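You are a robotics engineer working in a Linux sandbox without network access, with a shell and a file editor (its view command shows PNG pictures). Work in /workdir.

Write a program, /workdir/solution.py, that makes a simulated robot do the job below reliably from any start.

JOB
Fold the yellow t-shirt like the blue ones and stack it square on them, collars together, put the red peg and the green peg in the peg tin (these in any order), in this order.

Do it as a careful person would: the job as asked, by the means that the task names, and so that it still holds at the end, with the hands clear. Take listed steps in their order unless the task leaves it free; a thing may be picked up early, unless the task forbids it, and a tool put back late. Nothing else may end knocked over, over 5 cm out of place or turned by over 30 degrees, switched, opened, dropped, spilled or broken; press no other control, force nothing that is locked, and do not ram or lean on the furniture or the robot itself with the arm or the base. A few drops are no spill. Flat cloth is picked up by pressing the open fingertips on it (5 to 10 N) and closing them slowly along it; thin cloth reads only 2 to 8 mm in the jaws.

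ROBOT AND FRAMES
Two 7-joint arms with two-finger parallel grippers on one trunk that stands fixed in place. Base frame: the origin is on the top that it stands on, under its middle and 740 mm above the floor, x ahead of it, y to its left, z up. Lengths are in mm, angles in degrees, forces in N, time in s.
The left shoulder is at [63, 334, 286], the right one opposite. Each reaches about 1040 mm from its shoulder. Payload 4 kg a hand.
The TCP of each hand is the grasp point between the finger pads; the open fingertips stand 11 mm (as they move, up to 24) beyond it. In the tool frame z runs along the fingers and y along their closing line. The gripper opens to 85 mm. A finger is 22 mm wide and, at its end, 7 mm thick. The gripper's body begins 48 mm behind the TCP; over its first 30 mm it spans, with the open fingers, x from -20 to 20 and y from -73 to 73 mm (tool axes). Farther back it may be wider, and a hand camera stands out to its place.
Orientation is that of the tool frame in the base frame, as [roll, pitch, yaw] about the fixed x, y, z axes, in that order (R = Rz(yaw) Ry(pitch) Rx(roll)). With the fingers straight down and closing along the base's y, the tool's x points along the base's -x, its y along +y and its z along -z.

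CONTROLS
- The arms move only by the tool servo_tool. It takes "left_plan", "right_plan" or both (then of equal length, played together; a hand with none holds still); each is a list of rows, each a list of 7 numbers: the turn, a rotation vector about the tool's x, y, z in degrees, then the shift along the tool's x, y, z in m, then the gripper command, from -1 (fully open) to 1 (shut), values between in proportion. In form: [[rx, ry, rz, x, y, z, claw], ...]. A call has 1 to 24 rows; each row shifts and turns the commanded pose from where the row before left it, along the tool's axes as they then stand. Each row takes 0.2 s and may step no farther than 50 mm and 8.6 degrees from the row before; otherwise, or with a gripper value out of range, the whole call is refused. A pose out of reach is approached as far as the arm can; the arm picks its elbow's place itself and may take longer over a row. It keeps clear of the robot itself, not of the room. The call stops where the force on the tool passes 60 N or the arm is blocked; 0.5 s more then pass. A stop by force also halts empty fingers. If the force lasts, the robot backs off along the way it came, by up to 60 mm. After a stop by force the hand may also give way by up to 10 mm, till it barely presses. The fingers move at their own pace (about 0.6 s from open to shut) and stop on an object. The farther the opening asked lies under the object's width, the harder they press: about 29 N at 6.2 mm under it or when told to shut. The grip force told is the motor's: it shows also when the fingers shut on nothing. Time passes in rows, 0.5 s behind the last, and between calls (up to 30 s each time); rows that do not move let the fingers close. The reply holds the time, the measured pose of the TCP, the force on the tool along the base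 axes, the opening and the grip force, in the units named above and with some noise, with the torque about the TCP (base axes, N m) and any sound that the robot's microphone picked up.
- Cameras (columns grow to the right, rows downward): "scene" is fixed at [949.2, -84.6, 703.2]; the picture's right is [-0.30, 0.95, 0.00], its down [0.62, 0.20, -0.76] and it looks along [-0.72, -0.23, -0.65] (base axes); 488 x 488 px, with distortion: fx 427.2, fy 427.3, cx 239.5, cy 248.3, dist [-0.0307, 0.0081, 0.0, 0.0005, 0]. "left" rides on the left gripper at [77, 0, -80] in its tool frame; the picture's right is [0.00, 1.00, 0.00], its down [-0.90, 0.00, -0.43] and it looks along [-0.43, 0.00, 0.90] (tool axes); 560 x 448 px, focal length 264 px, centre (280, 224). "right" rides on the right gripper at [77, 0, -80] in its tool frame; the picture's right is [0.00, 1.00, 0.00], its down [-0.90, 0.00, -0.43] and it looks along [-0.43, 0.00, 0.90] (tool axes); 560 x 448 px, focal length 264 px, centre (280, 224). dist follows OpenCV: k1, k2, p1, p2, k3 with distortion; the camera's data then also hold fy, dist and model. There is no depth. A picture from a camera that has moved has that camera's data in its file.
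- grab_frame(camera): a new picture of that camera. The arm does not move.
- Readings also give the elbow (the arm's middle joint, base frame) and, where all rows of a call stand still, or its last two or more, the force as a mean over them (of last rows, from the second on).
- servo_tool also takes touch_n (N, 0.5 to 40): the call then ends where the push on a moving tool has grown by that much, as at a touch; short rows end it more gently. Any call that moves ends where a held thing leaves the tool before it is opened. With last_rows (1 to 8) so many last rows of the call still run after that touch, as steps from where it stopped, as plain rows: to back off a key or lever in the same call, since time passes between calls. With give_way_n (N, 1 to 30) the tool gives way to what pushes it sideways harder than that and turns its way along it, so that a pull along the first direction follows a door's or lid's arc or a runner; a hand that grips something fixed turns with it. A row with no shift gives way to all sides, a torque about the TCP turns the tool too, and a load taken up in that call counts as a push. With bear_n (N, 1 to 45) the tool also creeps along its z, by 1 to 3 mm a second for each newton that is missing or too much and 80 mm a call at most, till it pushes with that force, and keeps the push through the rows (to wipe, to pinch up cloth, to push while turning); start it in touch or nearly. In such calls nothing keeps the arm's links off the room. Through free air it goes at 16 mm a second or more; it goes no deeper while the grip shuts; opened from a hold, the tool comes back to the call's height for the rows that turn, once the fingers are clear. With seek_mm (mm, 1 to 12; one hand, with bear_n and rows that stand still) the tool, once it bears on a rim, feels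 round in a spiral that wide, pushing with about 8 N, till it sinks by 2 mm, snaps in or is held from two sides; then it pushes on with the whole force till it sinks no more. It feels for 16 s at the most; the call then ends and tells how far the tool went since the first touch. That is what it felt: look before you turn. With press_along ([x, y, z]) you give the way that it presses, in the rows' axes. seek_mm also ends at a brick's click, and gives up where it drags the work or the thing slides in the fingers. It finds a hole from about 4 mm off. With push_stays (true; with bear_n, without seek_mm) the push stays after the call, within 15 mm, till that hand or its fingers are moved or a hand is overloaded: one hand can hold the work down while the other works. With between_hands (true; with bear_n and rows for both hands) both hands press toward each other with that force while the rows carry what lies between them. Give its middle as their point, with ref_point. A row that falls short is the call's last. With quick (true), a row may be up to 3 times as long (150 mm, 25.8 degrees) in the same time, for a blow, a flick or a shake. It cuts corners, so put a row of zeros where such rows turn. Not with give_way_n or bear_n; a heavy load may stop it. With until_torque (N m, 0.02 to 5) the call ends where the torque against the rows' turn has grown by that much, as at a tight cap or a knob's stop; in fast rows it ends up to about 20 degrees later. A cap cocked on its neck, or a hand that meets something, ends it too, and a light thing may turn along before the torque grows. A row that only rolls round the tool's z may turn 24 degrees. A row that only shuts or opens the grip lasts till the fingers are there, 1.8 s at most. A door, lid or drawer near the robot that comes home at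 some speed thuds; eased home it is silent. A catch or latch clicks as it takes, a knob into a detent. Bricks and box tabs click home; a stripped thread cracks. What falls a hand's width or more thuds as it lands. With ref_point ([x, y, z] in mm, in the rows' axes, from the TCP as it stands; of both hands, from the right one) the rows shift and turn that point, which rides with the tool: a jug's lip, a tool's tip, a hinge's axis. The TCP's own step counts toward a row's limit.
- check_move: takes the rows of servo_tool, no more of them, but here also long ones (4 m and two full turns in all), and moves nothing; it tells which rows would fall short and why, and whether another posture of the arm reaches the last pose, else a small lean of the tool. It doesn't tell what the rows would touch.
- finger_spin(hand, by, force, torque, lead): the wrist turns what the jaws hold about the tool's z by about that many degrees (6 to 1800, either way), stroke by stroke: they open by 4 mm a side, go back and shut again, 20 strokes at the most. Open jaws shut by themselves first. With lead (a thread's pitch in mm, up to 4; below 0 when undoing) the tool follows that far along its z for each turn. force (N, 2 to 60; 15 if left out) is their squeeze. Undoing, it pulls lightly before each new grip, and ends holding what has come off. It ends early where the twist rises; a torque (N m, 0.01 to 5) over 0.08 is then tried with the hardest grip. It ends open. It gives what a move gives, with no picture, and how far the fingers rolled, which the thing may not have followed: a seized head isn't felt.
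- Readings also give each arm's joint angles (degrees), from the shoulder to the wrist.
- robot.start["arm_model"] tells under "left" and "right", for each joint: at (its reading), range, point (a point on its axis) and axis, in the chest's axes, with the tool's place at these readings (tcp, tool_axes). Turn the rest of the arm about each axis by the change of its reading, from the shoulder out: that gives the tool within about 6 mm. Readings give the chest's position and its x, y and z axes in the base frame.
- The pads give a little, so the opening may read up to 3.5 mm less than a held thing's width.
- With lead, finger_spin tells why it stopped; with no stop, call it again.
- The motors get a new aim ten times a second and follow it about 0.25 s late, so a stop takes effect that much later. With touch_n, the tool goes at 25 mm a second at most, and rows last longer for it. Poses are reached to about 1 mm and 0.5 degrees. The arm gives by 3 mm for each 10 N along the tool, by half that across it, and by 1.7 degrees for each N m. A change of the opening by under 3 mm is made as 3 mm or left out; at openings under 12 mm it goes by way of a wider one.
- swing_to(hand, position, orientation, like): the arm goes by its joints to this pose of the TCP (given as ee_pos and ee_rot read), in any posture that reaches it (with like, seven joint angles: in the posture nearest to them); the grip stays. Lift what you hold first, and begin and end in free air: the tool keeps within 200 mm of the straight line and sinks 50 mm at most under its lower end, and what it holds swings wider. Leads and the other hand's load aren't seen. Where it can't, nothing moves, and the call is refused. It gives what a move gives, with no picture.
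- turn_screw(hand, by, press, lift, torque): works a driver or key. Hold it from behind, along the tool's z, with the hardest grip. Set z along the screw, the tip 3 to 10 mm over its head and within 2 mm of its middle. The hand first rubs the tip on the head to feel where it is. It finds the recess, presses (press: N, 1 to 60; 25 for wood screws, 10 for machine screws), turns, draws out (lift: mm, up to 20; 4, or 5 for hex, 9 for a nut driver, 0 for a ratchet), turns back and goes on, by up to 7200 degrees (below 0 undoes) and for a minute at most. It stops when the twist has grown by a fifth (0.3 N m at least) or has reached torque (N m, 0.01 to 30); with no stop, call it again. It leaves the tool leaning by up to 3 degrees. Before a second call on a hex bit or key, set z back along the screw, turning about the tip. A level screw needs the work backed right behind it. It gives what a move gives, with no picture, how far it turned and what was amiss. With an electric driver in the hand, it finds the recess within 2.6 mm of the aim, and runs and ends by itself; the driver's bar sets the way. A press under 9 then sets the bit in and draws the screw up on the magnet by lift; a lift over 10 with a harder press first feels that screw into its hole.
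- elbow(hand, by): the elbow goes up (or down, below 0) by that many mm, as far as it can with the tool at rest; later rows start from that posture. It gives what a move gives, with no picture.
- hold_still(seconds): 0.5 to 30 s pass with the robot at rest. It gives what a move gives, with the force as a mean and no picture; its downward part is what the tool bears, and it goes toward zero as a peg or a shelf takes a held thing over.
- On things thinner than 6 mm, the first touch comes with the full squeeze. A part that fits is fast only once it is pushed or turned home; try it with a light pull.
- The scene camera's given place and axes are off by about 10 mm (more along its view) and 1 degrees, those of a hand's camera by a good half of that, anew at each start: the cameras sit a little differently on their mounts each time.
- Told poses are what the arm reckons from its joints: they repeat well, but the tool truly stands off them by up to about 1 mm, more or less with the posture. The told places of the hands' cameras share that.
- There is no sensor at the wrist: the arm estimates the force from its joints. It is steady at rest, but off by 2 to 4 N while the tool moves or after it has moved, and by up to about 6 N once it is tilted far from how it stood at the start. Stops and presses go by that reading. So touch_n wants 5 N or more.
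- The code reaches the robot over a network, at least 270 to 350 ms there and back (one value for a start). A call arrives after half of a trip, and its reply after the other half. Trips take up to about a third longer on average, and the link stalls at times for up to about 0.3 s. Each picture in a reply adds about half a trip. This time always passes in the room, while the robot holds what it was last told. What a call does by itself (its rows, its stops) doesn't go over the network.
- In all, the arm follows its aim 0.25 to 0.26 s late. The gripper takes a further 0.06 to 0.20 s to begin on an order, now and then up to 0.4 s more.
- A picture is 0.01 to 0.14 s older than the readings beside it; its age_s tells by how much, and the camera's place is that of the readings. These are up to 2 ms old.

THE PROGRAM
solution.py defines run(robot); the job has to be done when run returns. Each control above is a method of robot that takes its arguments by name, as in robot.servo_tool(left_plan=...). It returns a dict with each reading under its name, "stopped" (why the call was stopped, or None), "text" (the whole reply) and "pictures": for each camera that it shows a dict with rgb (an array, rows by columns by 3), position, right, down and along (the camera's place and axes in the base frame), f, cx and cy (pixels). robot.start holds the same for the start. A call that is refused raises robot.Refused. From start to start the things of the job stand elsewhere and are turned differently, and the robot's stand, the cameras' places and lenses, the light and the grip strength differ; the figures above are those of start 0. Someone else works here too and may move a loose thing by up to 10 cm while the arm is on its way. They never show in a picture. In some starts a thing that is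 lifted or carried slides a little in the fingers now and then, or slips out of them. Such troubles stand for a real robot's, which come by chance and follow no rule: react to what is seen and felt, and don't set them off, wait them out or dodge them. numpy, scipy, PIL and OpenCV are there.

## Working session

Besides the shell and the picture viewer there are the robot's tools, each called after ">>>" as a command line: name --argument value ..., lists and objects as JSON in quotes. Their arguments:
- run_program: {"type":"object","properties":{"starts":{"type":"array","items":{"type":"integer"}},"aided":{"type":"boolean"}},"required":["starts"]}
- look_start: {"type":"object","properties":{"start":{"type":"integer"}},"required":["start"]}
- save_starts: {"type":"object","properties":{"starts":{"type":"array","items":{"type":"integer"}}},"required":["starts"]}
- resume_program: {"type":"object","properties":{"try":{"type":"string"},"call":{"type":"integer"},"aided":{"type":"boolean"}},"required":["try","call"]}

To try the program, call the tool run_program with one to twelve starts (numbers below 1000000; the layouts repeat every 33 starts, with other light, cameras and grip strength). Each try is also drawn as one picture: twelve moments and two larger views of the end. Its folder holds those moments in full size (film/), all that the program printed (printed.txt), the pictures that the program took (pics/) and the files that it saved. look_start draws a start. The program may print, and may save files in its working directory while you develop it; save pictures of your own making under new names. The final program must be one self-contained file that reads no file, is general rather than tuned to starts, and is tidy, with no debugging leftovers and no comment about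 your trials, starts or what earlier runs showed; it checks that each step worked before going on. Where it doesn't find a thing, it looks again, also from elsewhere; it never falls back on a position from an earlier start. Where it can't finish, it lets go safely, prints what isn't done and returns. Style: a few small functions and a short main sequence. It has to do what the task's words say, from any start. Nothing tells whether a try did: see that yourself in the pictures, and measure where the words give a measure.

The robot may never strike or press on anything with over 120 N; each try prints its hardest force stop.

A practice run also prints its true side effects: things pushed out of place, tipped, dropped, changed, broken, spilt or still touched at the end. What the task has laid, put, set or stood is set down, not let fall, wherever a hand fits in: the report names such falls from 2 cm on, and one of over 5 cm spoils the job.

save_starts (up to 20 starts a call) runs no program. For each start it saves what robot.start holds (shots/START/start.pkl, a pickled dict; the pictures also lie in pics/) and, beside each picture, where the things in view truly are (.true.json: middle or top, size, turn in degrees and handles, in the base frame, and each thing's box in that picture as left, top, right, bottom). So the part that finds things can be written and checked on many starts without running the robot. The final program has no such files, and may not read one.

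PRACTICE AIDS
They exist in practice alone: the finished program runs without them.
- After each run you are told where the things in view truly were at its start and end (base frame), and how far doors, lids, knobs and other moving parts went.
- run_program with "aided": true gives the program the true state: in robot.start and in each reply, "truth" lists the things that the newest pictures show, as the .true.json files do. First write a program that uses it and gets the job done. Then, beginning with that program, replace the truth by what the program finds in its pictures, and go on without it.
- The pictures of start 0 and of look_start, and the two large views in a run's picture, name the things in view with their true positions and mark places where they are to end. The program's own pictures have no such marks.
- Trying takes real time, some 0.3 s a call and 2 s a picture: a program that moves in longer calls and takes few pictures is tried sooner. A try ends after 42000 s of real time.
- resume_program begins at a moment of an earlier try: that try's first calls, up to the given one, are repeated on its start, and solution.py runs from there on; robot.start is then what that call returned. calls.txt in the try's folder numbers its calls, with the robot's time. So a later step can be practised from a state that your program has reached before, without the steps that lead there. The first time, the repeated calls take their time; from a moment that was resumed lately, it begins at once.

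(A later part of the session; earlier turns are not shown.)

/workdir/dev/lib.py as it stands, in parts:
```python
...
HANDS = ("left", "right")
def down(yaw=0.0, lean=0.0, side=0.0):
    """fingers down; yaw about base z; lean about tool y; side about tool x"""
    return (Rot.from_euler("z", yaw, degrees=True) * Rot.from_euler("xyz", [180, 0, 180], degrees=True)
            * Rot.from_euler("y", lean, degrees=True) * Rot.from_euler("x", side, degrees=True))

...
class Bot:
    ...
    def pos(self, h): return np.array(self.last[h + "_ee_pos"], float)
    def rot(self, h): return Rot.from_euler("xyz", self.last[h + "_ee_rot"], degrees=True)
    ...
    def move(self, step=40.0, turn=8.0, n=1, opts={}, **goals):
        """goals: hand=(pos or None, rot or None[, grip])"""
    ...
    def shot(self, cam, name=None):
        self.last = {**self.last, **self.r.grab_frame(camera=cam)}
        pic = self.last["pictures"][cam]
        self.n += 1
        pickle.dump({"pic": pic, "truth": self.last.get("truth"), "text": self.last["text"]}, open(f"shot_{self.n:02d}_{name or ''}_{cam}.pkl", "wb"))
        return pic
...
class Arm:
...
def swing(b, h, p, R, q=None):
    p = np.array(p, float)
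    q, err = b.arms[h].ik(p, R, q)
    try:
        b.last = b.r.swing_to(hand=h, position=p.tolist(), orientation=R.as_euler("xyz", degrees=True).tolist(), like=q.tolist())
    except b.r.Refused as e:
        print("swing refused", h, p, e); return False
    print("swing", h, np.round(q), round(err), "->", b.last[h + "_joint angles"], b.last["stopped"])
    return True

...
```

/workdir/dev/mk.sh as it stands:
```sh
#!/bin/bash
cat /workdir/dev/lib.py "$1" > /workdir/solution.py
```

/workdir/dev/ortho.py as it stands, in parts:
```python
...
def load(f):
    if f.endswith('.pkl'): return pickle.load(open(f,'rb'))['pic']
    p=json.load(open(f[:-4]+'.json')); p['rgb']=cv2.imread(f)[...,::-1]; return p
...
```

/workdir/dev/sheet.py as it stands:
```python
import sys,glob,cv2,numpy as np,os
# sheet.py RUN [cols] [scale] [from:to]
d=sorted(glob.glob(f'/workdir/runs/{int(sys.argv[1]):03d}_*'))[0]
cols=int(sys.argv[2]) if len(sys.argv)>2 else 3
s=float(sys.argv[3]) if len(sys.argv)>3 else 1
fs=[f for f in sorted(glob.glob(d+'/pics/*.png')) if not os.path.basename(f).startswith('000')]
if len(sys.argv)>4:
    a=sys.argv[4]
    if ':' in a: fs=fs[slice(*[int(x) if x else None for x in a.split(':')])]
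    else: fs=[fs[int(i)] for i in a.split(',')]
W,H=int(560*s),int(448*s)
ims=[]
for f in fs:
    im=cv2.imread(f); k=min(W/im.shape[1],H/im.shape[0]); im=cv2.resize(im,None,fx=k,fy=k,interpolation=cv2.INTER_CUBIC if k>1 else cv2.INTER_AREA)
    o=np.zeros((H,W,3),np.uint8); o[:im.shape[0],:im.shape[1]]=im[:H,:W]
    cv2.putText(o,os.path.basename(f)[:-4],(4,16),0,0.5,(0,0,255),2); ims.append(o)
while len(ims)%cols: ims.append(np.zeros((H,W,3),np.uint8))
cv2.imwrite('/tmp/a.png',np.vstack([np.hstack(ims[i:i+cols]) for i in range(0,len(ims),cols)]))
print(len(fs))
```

View /tmp/a.png

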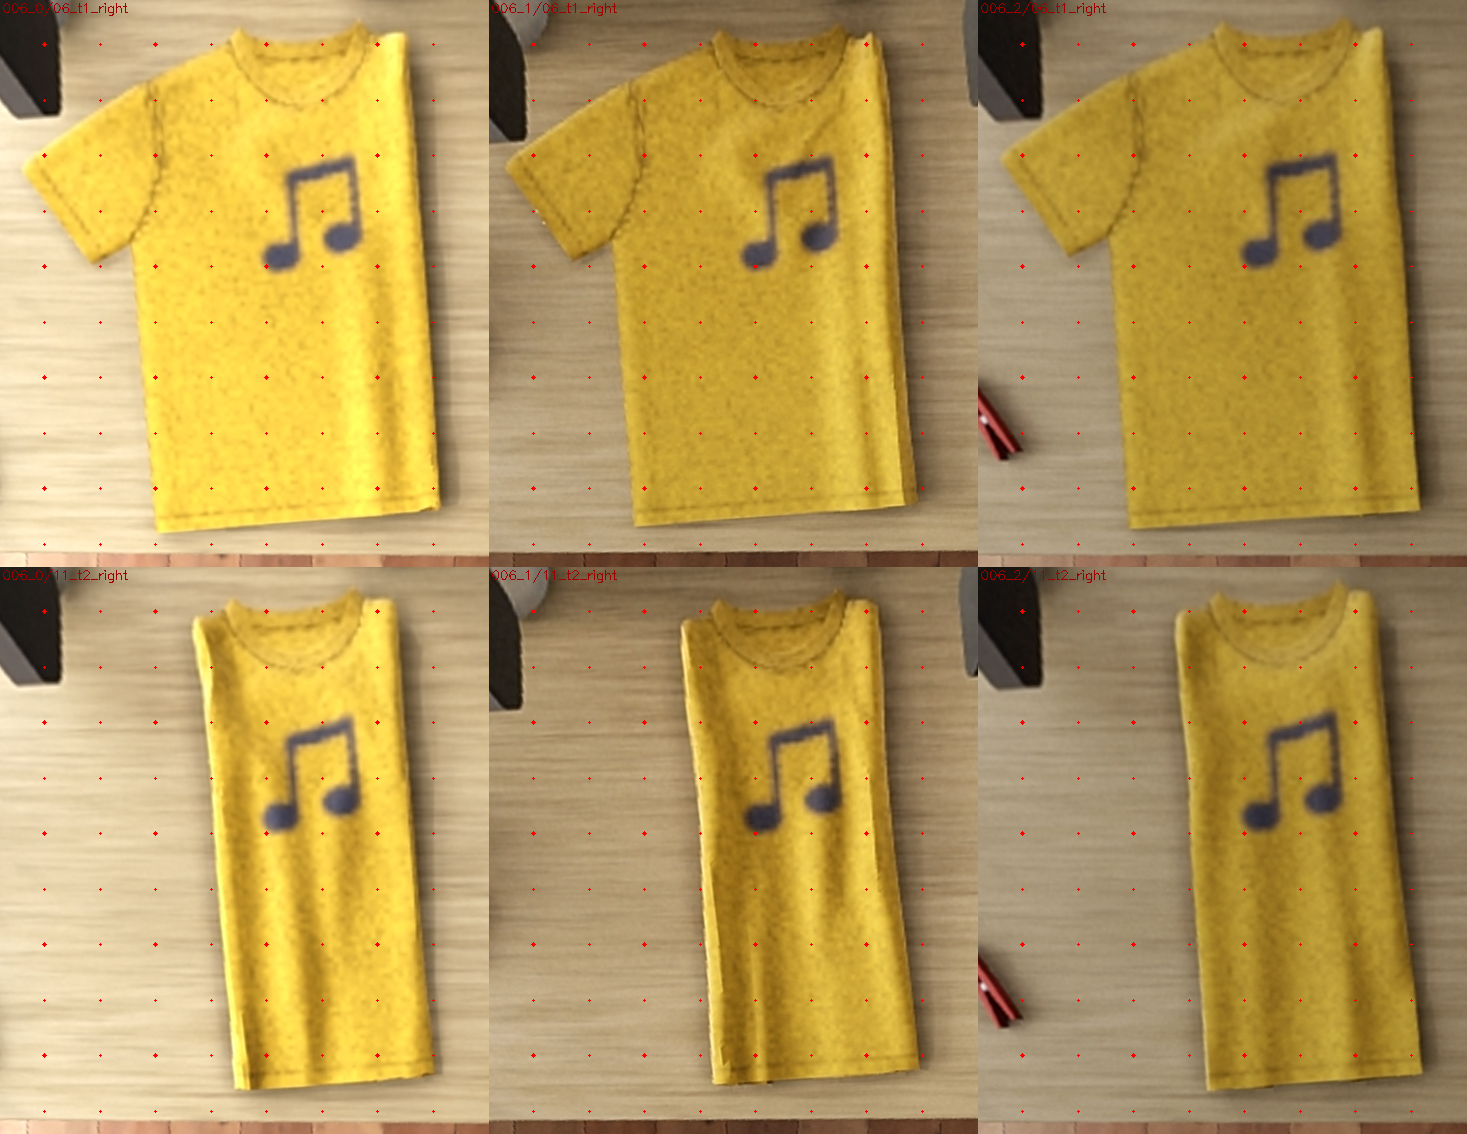

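```bash
cd /workdir; sed -i 's/^    print("swing", h/    if 0: print("swing", h/' dev/lib.py; python3 - <<'EOF'
s=open('/workdir/dev/lib.py').read()
s=s.replace('''"text": self.last["text"]}''','''"text": self.last["text"], "pos": self.pos(cam) if cam in HANDS else None, "rot": self.rot(cam).as_matrix() if cam in HANDS else None}''')
open('/workdir/dev/lib.py','w').write(s)
EOF
cat > dev/e5.py <<'EOF'

def run(robot):
    b = Bot(robot); b.arms = {h: Arm(robot.start, h) for h in HANDS}
    swing(b, "left", [380, 480, 300], down(184))
    swing(b, "right", [330, -170, 380], down(100)); b.shot("right", "v1")
    for i, (p, R) in enumerate([([400, -100, 420], down(180, 0)), ([400, -150, 180], down(190, 0)), ([330, -120, 380], down(270, 0)), ([350, 200, 300], down(270, 0)),
                                ([430, -420, 230], down(180, 0)), ([330, -475, 130], down(180, 0)), ([330, -475, 130], down(120, 0))]):
        if i == 4: b.move(right=([400, -100, 300], down(200)), step=48)
        b.move(right=(p, R), step=48); b.shot("right", f"v{i+2}")
    print(round(time.time() - b.t0))
EOF
dev/mk.sh dev/e5.py
```

```text
(no output)
```

>>> run_program --starts '[0,1,3,4,5,6,7,9,12,13,15,16]' --aided true

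```text
start 0: the program ran to its end; ended at 36 s after 18 calls; force stops 0; side effects: none; picture: runs/007_start0/film.png
truly, at the start (base frame, mm): yellow t-shirt middle [289.0, -125.0, 2.0], its own corners (two of the hem, then the upper outer ends) [[532.0, -275.0, 2.0], [508.0, 57.0, 2.0], [157.0, 118.0, 3.0], [192.0, -385.0, 3.0]], the middle of its top edge [86.0, -140.0, 2.0], 100% lying open; red peg middle [462.0, -472.0, 8.0], turned 28.0 degrees; peg tin top [330.0, -475.0, 4.0], turned 90.0 degrees; green peg middle [480.0, -378.0, 8.0], turned -173.0 degrees; peg tin middle [330.0, -475.0, 20.0], turned 90.0 degrees
truly, at the end (base frame, mm): yellow t-shirt middle [289.0, -125.0, 2.0], its own corners (two of the hem, then the upper outer ends) [[532.0, -275.0, 2.0], [508.0, 57.0, 2.0], [157.0, 118.0, 3.0], [192.0, -385.0, 3.0]], the middle of its top edge [86.0, -140.0, 2.0], 100% lying open; red peg middle [462.0, -472.0, 8.0], turned 28.0 degrees; peg tin top [330.0, -475.0, 4.0], turned 90.0 degrees; green peg middle [480.0, -378.0, 8.0], turned -173.0 degrees; peg tin middle [330.0, -475.0, 20.0], turned 90.0 degrees; folded blue t-shirt middle [370.0, 232.0, 31.0], turned 92.0 degrees; folded blue t-shirt middle [372.0, 228.0, 10.0], turned 89.0 degrees
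88

start 1: the program ran to its end; ended at 36 s after 18 calls; force stops 0; side effects: none; picture: runs/007_start1/film.png
truly, at the start (base frame, mm): yellow t-shirt middle [289.0, -125.0, 2.0], its own corners (two of the hem, then the upper outer ends) [[532.0, -275.0, 2.0], [508.0, 57.0, 2.0], [157.0, 118.0, 3.0], [192.0, -385.0, 3.0]], the middle of its top edge [86.0, -140.0, 2.0], 100% lying open; red peg middle [390.0, -378.0, 8.0], turned 159.0 degrees; peg tin top [330.0, -475.0, 4.0], turned 90.0 degrees; green peg middle [480.0, -509.0, 8.0], turned -26.0 degrees; peg tin middle [330.0, -475.0, 20.0], turned 90.0 degrees; folded blue t-shirt middle [359.0, 251.0, 31.0], turned 102.0 degrees
truly, at the end (base frame, mm): yellow t-shirt middle [289.0, -125.0, 2.0], its own corners (two of the hem, then the upper outer ends) [[532.0, -275.0, 2.0], [508.0, 57.0, 2.0], [157.0, 118.0, 3.0], [192.0, -385.0, 3.0]], the middle of its top edge [86.0, -140.0, 2.0], 100% lying open; red peg middle [390.0, -378.0, 8.0], turned 159.0 degrees; peg tin top [330.0, -475.0, 4.0], turned 90.0 degrees; green peg middle [480.0, -509.0, 8.0], turned -26.0 degrees; peg tin middle [330.0, -475.0, 20.0], turned 90.0 degrees; folded blue t-shirt middle [359.0, 251.0, 31.0], turned 102.0 degrees; folded blue t-shirt middle [359.0, 242.0, 10.0], turned 99.0 degrees
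96

start 3: the program ran to its end; ended at 36 s after 18 calls; force stops 0; side effects: none; picture: runs/007_start3/film.png
truly, at the start (base frame, mm): yellow t-shirt middle [289.0, -125.0, 2.0], its own corners (two of the hem, then the upper outer ends) [[532.0, -275.0, 2.0], [508.0, 57.0, 2.0], [157.0, 118.0, 3.0], [192.0, -385.0, 3.0]], the middle of its top edge [86.0, -140.0, 2.0], 100% lying open; red peg middle [486.0, -494.0, 8.0], turned 56.0 degrees; peg tin top [330.0, -475.0, 4.0], turned 90.0 degrees; green peg middle [434.0, -349.0, 8.0], turned -172.0 degrees; peg tin middle [330.0, -475.0, 20.0], turned 90.0 degrees; folded blue t-shirt middle [346.0, 256.0, 31.0], turned 86.0 degrees; folded blue t-shirt middle [347.0, 257.0, 10.0], turned 83.0 degrees
truly, at the end (base frame, mm): yellow t-shirt middle [289.0, -125.0, 2.0], its own corners (two of the hem, then the upper outer ends) [[532.0, -275.0, 2.0], [508.0, 57.0, 2.0], [157.0, 118.0, 3.0], [192.0, -385.0, 3.0]], the middle of its top edge [86.0, -140.0, 2.0], 100% lying open; red peg middle [486.0, -494.0, 8.0], turned 56.0 degrees; peg tin top [330.0, -475.0, 4.0], turned 90.0 degrees; green peg middle [434.0, -349.0, 8.0], turned -172.0 degrees; peg tin middle [330.0, -475.0, 20.0], turned 90.0 degrees; folded blue t-shirt middle [346.0, 256.0, 31.0], turned 86.0 degrees; folded blue t-shirt middle [347.0, 257.0, 10.0], turned 83.0 degrees
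87

start 4: the program ran to its end; ended at 37 s after 18 calls; force stops 0; side effects: none; picture: runs/007_start4/film.png
truly, at the start (base frame, mm): yellow t-shirt middle [289.0, -125.0, 2.0], its own corners (two of the hem, then the upper outer ends) [[532.0, -275.0, 2.0], [508.0, 57.0, 2.0], [157.0, 118.0, 3.0], [192.0, -385.0, 3.0]], the middle of its top edge [86.0, -140.0, 2.0], 100% lying open; red peg middle [434.0, -402.0, 8.0], turned 89.0 degrees; peg tin top [330.0, -475.0, 4.0], turned 90.0 degrees; green peg middle [528.0, -463.0, 8.0], turned 56.0 degrees; peg tin middle [330.0, -475.0, 20.0], turned 90.0 degrees; folded blue t-shirt middle [381.0, 244.0, 31.0], turned 75.0 degrees; folded blue t-shirt middle [382.0, 241.0, 10.0], turned 72.0 degrees
truly, at the end (base frame, mm): yellow t-shirt middle [289.0, -125.0, 2.0], its own corners (two of the hem, then the upper outer ends) [[532.0, -275.0, 2.0], [508.0, 57.0, 2.0], [157.0, 118.0, 3.0], [192.0, -385.0, 3.0]], the middle of its top edge [86.0, -140.0, 2.0], 100% lying open; red peg middle [434.0, -402.0, 8.0], turned 89.0 degrees; peg tin top [330.0, -475.0, 4.0], turned 90.0 degrees; green peg middle [528.0, -463.0, 8.0], turned 56.0 degrees; peg tin middle [330.0, -475.0, 20.0], turned 90.0 degrees; dark tray middle [345.0, 500.0, 13.0], turned 90.0 degrees; folded blue t-shirt middle [381.0, 244.0, 31.0], turned 75.0 degrees; folded blue t-shirt middle [382.0, 241.0, 10.0], turned 72.0 degrees
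88

start 5: the program ran to its end; ended at 36 s after 18 calls; force stops 0; side effects: none; picture: runs/007_start5/film.png
truly, at the start (base frame, mm): yellow t-shirt middle [301.0, -146.0, 2.0], its own corners (two of the hem, then the upper outer ends) [[547.0, -290.0, 2.0], [516.0, 42.0, 2.0], [163.0, 95.0, 3.0], [211.0, -408.0, 3.0]], the middle of its top edge [99.0, -165.0, 2.0], 100% lying open; red peg middle [457.0, -383.0, 8.0], turned 108.0 degrees; peg tin top [330.0, -475.0, 4.0], turned 90.0 degrees; green peg middle [514.0, -483.0, 8.0], turned -97.0 degrees; peg tin middle [330.0, -475.0, 20.0], turned 90.0 degrees; folded blue t-shirt middle [262.0, 252.0, 31.0], turned 87.0 degrees; folded blue t-shirt middle [264.0, 251.0, 10.0], turned 85.0 degrees
truly, at the end (base frame, mm): yellow t-shirt middle [301.0, -146.0, 2.0], its own corners (two of the hem, then the upper outer ends) [[547.0, -290.0, 2.0], [516.0, 42.0, 2.0], [163.0, 95.0, 3.0], [211.0, -408.0, 3.0]], the middle of its top edge [99.0, -165.0, 2.0], 100% lying open; red peg middle [457.0, -383.0, 8.0], turned 108.0 degrees; peg tin top [330.0, -475.0, 4.0], turned 90.0 degrees; green peg middle [514.0, -483.0, 8.0], turned -97.0 degrees; peg tin middle [330.0, -475.0, 20.0], turned 90.0 degrees; dark tray middle [345.0, 500.0, 13.0], turned 90.0 degrees; folded blue t-shirt middle [262.0, 252.0, 31.0], turned 87.0 degrees; folded blue t-shirt middle [264.0, 251.0, 10.0], turned 85.0 degrees
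86

start 6: the program ran to its end; ended at 36 s after 18 calls; force stops 0; side effects: none; picture: runs/007_start6/film.png
truly, at the start (base frame, mm): yellow t-shirt middle [289.0, -125.0, 2.0], its own corners (two of the hem, then the upper outer ends) [[532.0, -275.0, 2.0], [508.0, 57.0, 2.0], [157.0, 118.0, 3.0], [192.0, -385.0, 3.0]], the middle of its top edge [86.0, -140.0, 2.0], 100% lying open; red peg middle [501.0, -507.0, 8.0], turned -72.0 degrees; peg tin top [330.0, -475.0, 4.0], turned 90.0 degrees; green peg middle [472.0, -377.0, 8.0], turned -146.0 degrees; peg tin middle [330.0, -475.0, 20.0], turned 90.0 degrees; folded blue t-shirt middle [349.0, 222.0, 31.0], turned 89.0 degrees; folded blue t-shirt middle [351.0, 221.0, 10.0], turned 86.0 degrees
truly, at the end (base frame, mm): yellow t-shirt middle [289.0, -125.0, 2.0], its own corners (two of the hem, then the upper outer ends) [[532.0, -275.0, 2.0], [508.0, 57.0, 2.0], [157.0, 118.0, 3.0], [192.0, -385.0, 3.0]], the middle of its top edge [86.0, -140.0, 2.0], 100% lying open; red peg middle [501.0, -507.0, 8.0], turned -72.0 degrees; peg tin top [330.0, -475.0, 4.0], turned 90.0 degrees; green peg middle [472.0, -377.0, 8.0], turned -146.0 degrees; peg tin middle [330.0, -475.0, 20.0], turned 90.0 degrees; dark tray middle [345.0, 500.0, 13.0], turned 90.0 degrees; folded blue t-shirt middle [349.0, 222.0, 31.0], turned 89.0 degrees; folded blue t-shirt middle [351.0, 221.0, 10.0], turned 86.0 degrees
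94

start 7: the program ran to its end; ended at 34 s after 18 calls; force stops 0; side effects: none; picture: runs/007_start7/film.png
truly, at the start (base frame, mm): yellow t-shirt middle [289.0, -125.0, 2.0], its own corners (two of the hem, then the upper outer ends) [[532.0, -275.0, 2.0], [508.0, 57.0, 2.0], [157.0, 118.0, 3.0], [192.0, -385.0, 3.0]], the middle of its top edge [86.0, -140.0, 2.0], 100% lying open; red peg middle [505.0, -482.0, 8.0], turned 39.0 degrees; peg tin top [330.0, -475.0, 4.0], turned 90.0 degrees; green peg middle [483.0, -336.0, 8.0], turned -166.0 degrees; peg tin middle [330.0, -475.0, 20.0], turned 90.0 degrees; folded blue t-shirt middle [367.0, 256.0, 31.0], turned 78.0 degrees; folded blue t-shirt middle [369.0, 256.0, 10.0], turned 76.0 degrees
truly, at the end (base frame, mm): yellow t-shirt middle [289.0, -125.0, 2.0], its own corners (two of the hem, then the upper outer ends) [[532.0, -275.0, 2.0], [508.0, 57.0, 2.0], [157.0, 118.0, 3.0], [192.0, -385.0, 3.0]], the middle of its top edge [86.0, -140.0, 2.0], 100% lying open; red peg middle [505.0, -482.0, 8.0], turned 39.0 degrees; peg tin top [330.0, -475.0, 4.0], turned 90.0 degrees; green peg middle [483.0, -336.0, 8.0], turned -166.0 degrees; peg tin middle [330.0, -475.0, 20.0], turned 90.0 degrees; dark tray middle [345.0, 500.0, 13.0], turned 90.0 degrees; folded blue t-shirt middle [367.0, 256.0, 31.0], turned 78.0 degrees; folded blue t-shirt middle [369.0, 256.0, 10.0], turned 76.0 degrees
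89

start 9: the program ran to its end; ended at 36 s after 18 calls; force stops 0; side effects: none; picture: runs/007_start9/film.png
truly, at the start (base frame, mm): yellow t-shirt middle [289.0, -125.0, 2.0], its own corners (two of the hem, then the upper outer ends) [[532.0, -275.0, 2.0], [508.0, 57.0, 2.0], [157.0, 118.0, 3.0], [192.0, -385.0, 3.0]], the middle of its top edge [86.0, -140.0, 2.0], 100% lying open; red peg middle [446.0, -514.0, 8.0], turned -62.0 degrees; peg tin top [330.0, -475.0, 4.0], turned 90.0 degrees; green peg middle [435.0, -340.0, 8.0], turned -164.0 degrees; peg tin middle [330.0, -475.0, 20.0], turned 90.0 degrees
truly, at the end (base frame, mm): yellow t-shirt middle [289.0, -125.0, 2.0], its own corners (two of the hem, then the upper outer ends) [[532.0, -275.0, 2.0], [508.0, 57.0, 2.0], [157.0, 118.0, 3.0], [192.0, -385.0, 3.0]], the middle of its top edge [86.0, -140.0, 2.0], 100% lying open; red peg middle [446.0, -514.0, 8.0], turned -62.0 degrees; peg tin top [330.0, -475.0, 4.0], turned 90.0 degrees; green peg middle [435.0, -340.0, 8.0], turned -164.0 degrees; peg tin middle [330.0, -475.0, 20.0], turned 90.0 degrees; dark tray middle [345.0, 500.0, 13.0], turned 90.0 degrees; folded blue t-shirt middle [318.0, 265.0, 31.0], turned 97.0 degrees; folded blue t-shirt middle [318.0, 257.0, 10.0], turned 94.0 degrees; green cloth middle [341.0, 791.0, 24.0], its own corners [[347.0, 778.0, 3.0], [374.0, 885.0, 4.0], [377.0, 777.0, 22.0], [333.0, 666.0, 3.0]], 20% lying open
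88

start 12: the program ran to its end; ended at 34 s after 18 calls; force stops 0; side effects: none; picture: runs/007_start12/film.png
truly, at the start (base frame, mm): yellow t-shirt middle [289.0, -125.0, 2.0], its own corners (two of the hem, then the upper outer ends) [[532.0, -275.0, 2.0], [508.0, 57.0, 2.0], [157.0, 118.0, 3.0], [192.0, -385.0, 3.0]], the middle of its top edge [86.0, -140.0, 2.0], 100% lying open; red peg middle [490.0, -487.0, 8.0], turned 180.0 degrees; peg tin top [330.0, -475.0, 4.0], turned 90.0 degrees; green peg middle [463.0, -415.0, 8.0], turned -42.0 degrees; peg tin middle [330.0, -475.0, 20.0], turned 90.0 degrees; folded blue t-shirt middle [376.0, 254.0, 31.0], turned 86.0 degrees; folded blue t-shirt middle [378.0, 255.0, 10.0], turned 83.0 degrees
truly, at the end (base frame, mm): yellow t-shirt middle [289.0, -125.0, 2.0], its own corners (two of the hem, then the upper outer ends) [[532.0, -275.0, 2.0], [508.0, 57.0, 2.0], [157.0, 118.0, 3.0], [192.0, -385.0, 3.0]], the middle of its top edge [86.0, -140.0, 2.0], 100% lying open; red peg middle [490.0, -487.0, 8.0], turned 180.0 degrees; peg tin top [330.0, -475.0, 4.0], turned 90.0 degrees; green peg middle [463.0, -415.0, 8.0], turned -42.0 degrees; peg tin middle [330.0, -475.0, 20.0], turned 90.0 degrees; dark tray middle [345.0, 500.0, 13.0], turned 90.0 degrees; folded blue t-shirt middle [376.0, 254.0, 31.0], turned 86.0 degrees; folded blue t-shirt middle [378.0, 255.0, 10.0], turned 83.0 degrees
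91

start 13: the program ran to its end; ended at 37 s after 18 calls; force stops 0; side effects: none; picture: runs/007_start13/film.png
truly, at the start (base frame, mm): yellow t-shirt middle [289.0, -125.0, 2.0], its own corners (two of the hem, then the upper outer ends) [[532.0, -275.0, 2.0], [508.0, 57.0, 2.0], [157.0, 118.0, 3.0], [192.0, -385.0, 3.0]], the middle of its top edge [86.0, -140.0, 2.0], 100% lying open; red peg middle [508.0, -496.0, 8.0], turned -128.0 degrees; peg tin top [330.0, -475.0, 4.0], turned 90.0 degrees; green peg middle [490.0, -300.0, 8.0], turned 175.0 degrees; peg tin middle [330.0, -475.0, 20.0], turned 90.0 degrees; folded blue t-shirt middle [402.0, 252.0, 31.0], turned 97.0 degrees; folded blue t-shirt middle [402.0, 245.0, 10.0], turned 94.0 degrees
truly, at the end (base frame, mm): yellow t-shirt middle [289.0, -125.0, 2.0], its own corners (two of the hem, then the upper outer ends) [[532.0, -275.0, 2.0], [508.0, 57.0, 2.0], [157.0, 118.0, 3.0], [192.0, -385.0, 3.0]], the middle of its top edge [86.0, -140.0, 2.0], 100% lying open; red peg middle [508.0, -496.0, 8.0], turned -128.0 degrees; peg tin top [330.0, -475.0, 4.0], turned 90.0 degrees; green peg middle [490.0, -300.0, 8.0], turned 175.0 degrees; peg tin middle [330.0, -475.0, 20.0], turned 90.0 degrees; folded blue t-shirt middle [402.0, 252.0, 31.0], turned 97.0 degrees; folded blue t-shirt middle [402.0, 245.0, 10.0], turned 94.0 degrees
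96

start 15: the program ran to its end; ended at 35 s after 18 calls; force stops 0; side effects: none; picture: runs/007_start15/film.png
truly, at the start (base frame, mm): yellow t-shirt middle [289.0, -125.0, 2.0], its own corners (two of the hem, then the upper outer ends) [[532.0, -275.0, 2.0], [508.0, 57.0, 2.0], [157.0, 118.0, 3.0], [192.0, -385.0, 3.0]], the middle of its top edge [86.0, -140.0, 2.0], 100% lying open; red peg middle [468.0, -477.0, 8.0], turned -5.0 degrees; peg tin top [330.0, -475.0, 4.0], turned 90.0 degrees; green peg middle [376.0, -406.0, 8.0], turned 174.0 degrees; peg tin middle [330.0, -475.0, 20.0], turned 90.0 degrees
truly, at the end (base frame, mm): yellow t-shirt middle [289.0, -125.0, 2.0], its own corners (two of the hem, then the upper outer ends) [[532.0, -275.0, 2.0], [508.0, 57.0, 2.0], [157.0, 118.0, 3.0], [192.0, -385.0, 3.0]], the middle of its top edge [86.0, -140.0, 2.0], 100% lying open; red peg middle [468.0, -477.0, 8.0], turned -5.0 degrees; peg tin top [330.0, -475.0, 4.0], turned 90.0 degrees; green peg middle [376.0, -406.0, 8.0], turned 174.0 degrees; peg tin middle [330.0, -475.0, 20.0], turned 90.0 degrees; folded blue t-shirt middle [324.0, 240.0, 31.0], turned 82.0 degrees; folded blue t-shirt middle [326.0, 242.0, 10.0], turned 80.0 degrees
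92

start 16: the program ran to its end; ended at 36 s after 18 calls; force stops 0; side effects: none; picture: runs/007_start16/film.png
truly, at the start (base frame, mm): yellow t-shirt middle [289.0, -125.0, 2.0], its own corners (two of the hem, then the upper outer ends) [[532.0, -275.0, 2.0], [508.0, 57.0, 2.0], [157.0, 118.0, 3.0], [192.0, -385.0, 3.0]], the middle of its top edge [86.0, -140.0, 2.0], 100% lying open; red peg middle [426.0, -388.0, 8.0], turned 81.0 degrees; peg tin top [330.0, -475.0, 4.0], turned 90.0 degrees; green peg middle [459.0, -497.0, 8.0], turned -18.0 degrees; peg tin middle [330.0, -475.0, 20.0], turned 90.0 degrees; folded blue t-shirt middle [353.0, 247.0, 31.0], turned 96.0 degrees; folded blue t-shirt middle [353.0, 240.0, 10.0], turned 94.0 degrees
truly, at the end (base frame, mm): yellow t-shirt middle [289.0, -125.0, 2.0], its own corners (two of the hem, then the upper outer ends) [[532.0, -275.0, 2.0], [508.0, 57.0, 2.0], [157.0, 118.0, 3.0], [192.0, -385.0, 3.0]], the middle of its top edge [86.0, -140.0, 2.0], 100% lying open; red peg middle [426.0, -388.0, 8.0], turned 81.0 degrees; peg tin top [330.0, -475.0, 4.0], turned 90.0 degrees; green peg middle [459.0, -497.0, 8.0], turned -18.0 degrees; peg tin middle [330.0, -475.0, 20.0], turned 90.0 degrees; folded blue t-shirt middle [353.0, 247.0, 31.0], turned 96.0 degrees; folded blue t-shirt middle [353.0, 240.0, 10.0], turned 94.0 degrees
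89
```

```bash
cd /workdir; for d in runs/007*; do echo $d $(stat -c %y $d/solution.py $d/printed.txt | cut -c12-19); done; python3 dev/sheet.py 7 4 0.7
```

```text
runs/007_start0 14:43:44 14:45:14
runs/007_start1 14:43:16 14:44:55
runs/007_start12 14:43:16 14:44:51
runs/007_start13 14:43:16 14:44:56
runs/007_start15 14:43:16 14:44:51
runs/007_start16 14:43:45 14:45:16
runs/007_start3 14:43:49 14:45:18
runs/007_start4 14:43:49 14:45:20
runs/007_start5 14:43:54 14:45:21
runs/007_start6 14:43:16 14:44:52
runs/007_start7 14:43:16 14:44:47
runs/007_start9 14:43:49 14:45:20
8
```

View /tmp/a.png

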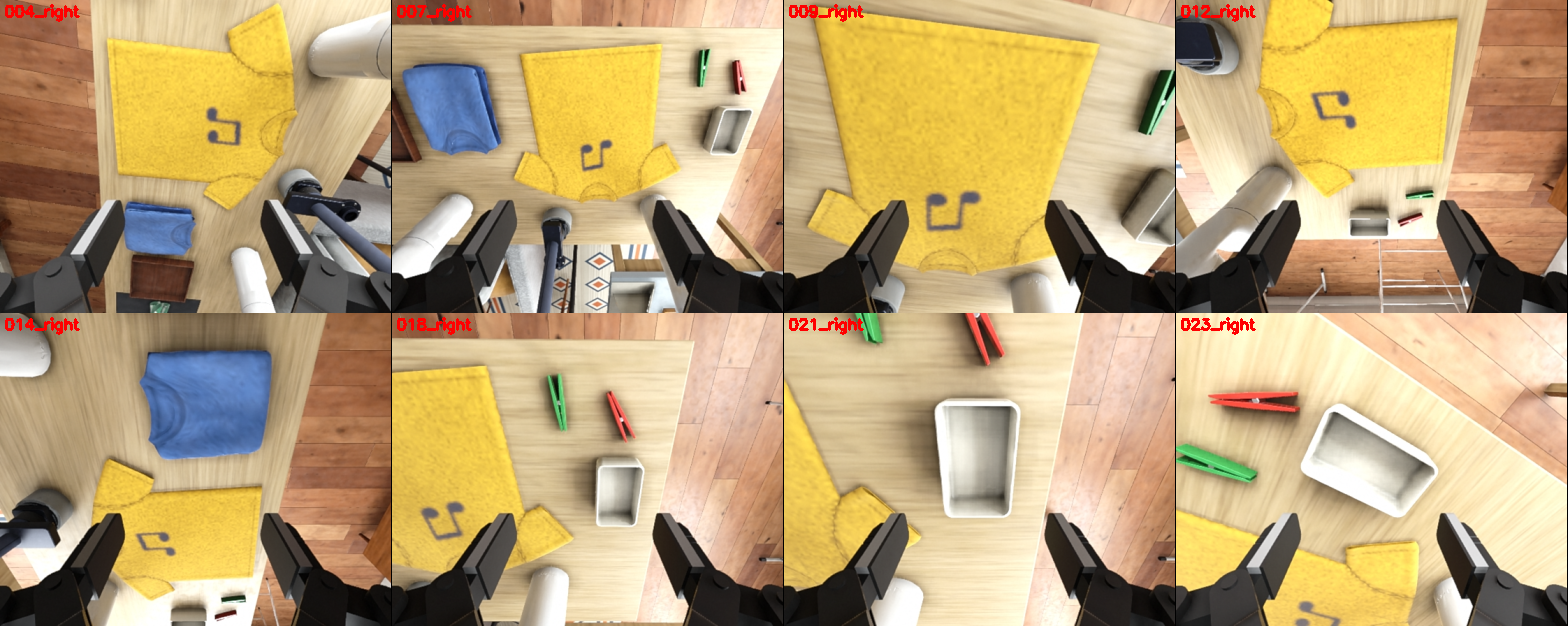

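```bash
cd /workdir; python3 - <<'EOF'
import pickle,glob,numpy as np,cv2
ims=[];ims2=[]
for d in sorted(glob.glob('runs/007*')):
    p=pickle.load(open(glob.glob(d+'/shot_02*')[0],'rb'))['pic']; im=p['rgb'].astype('f4')
    R,G,B=im.transpose(2,0,1)
    s=(np.minimum(R,G)-B)/(np.maximum(R,G)+8)
    print(d[-7:],'shirt',np.median(im[100:180,240:330].reshape(-1,3),0),round(float(np.median(s[100:180,240:330])),2),'table',np.median(im[130:190,400:430].reshape(-1,3),0),round(float(np.median(s[130:190,400:430])),2))
    ims.append(cv2.resize(p['rgb'][:330,:,::-1],None,fx=.66,fy=.66,interpolation=cv2.INTER_AREA))
    ims2.append(cv2.resize(cv2.applyColorMap(np.clip(s[:330]*300,0,255).astype('u1'),cv2.COLORMAP_TURBO),None,fx=.66,fy=.66,interpolation=cv2.INTER_AREA))
ims+=ims2
cv2.imwrite('/tmp/a.png',np.vstack([np.hstack(ims[k*4:k*4+4]) for k in range(6)]))
EOF
```

```text
_start0 shirt [253. 211.  73.] 0.53 table [235. 216. 176.] 0.16
_start1 shirt [217. 176.  56.] 0.53 table [143. 115.  82.] 0.21
start12 shirt [210. 179.  68.] 0.51 table [177. 161. 134.] 0.15
start13 shirt [205. 165.  54.] 0.52 table [186. 160. 125.] 0.18
start15 shirt [204. 177.  66.] 0.52 table [163. 149. 124.] 0.15
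start16 shirt [197. 163.  53.] 0.53 table [182. 164. 131.] 0.17
_start3 shirt [189. 172.  67.] 0.54 table [157. 155. 129.] 0.15
_start4 shirt [200. 160.  50.] 0.53 table [182. 159. 123.] 0.19
_start5 shirt [206. 175.  65.] 0.52 table [192. 177. 148.] 0.14
_start6 shirt [155. 121.  34.] 0.53 table [109.  89.  66.] 0.2
_start7 shirt [199. 172.  65.] 0.51 table [187. 174. 145.] 0.15
_start9 shirt [223. 195.  76.] 0.52 table [201. 190. 160.] 0.14
```

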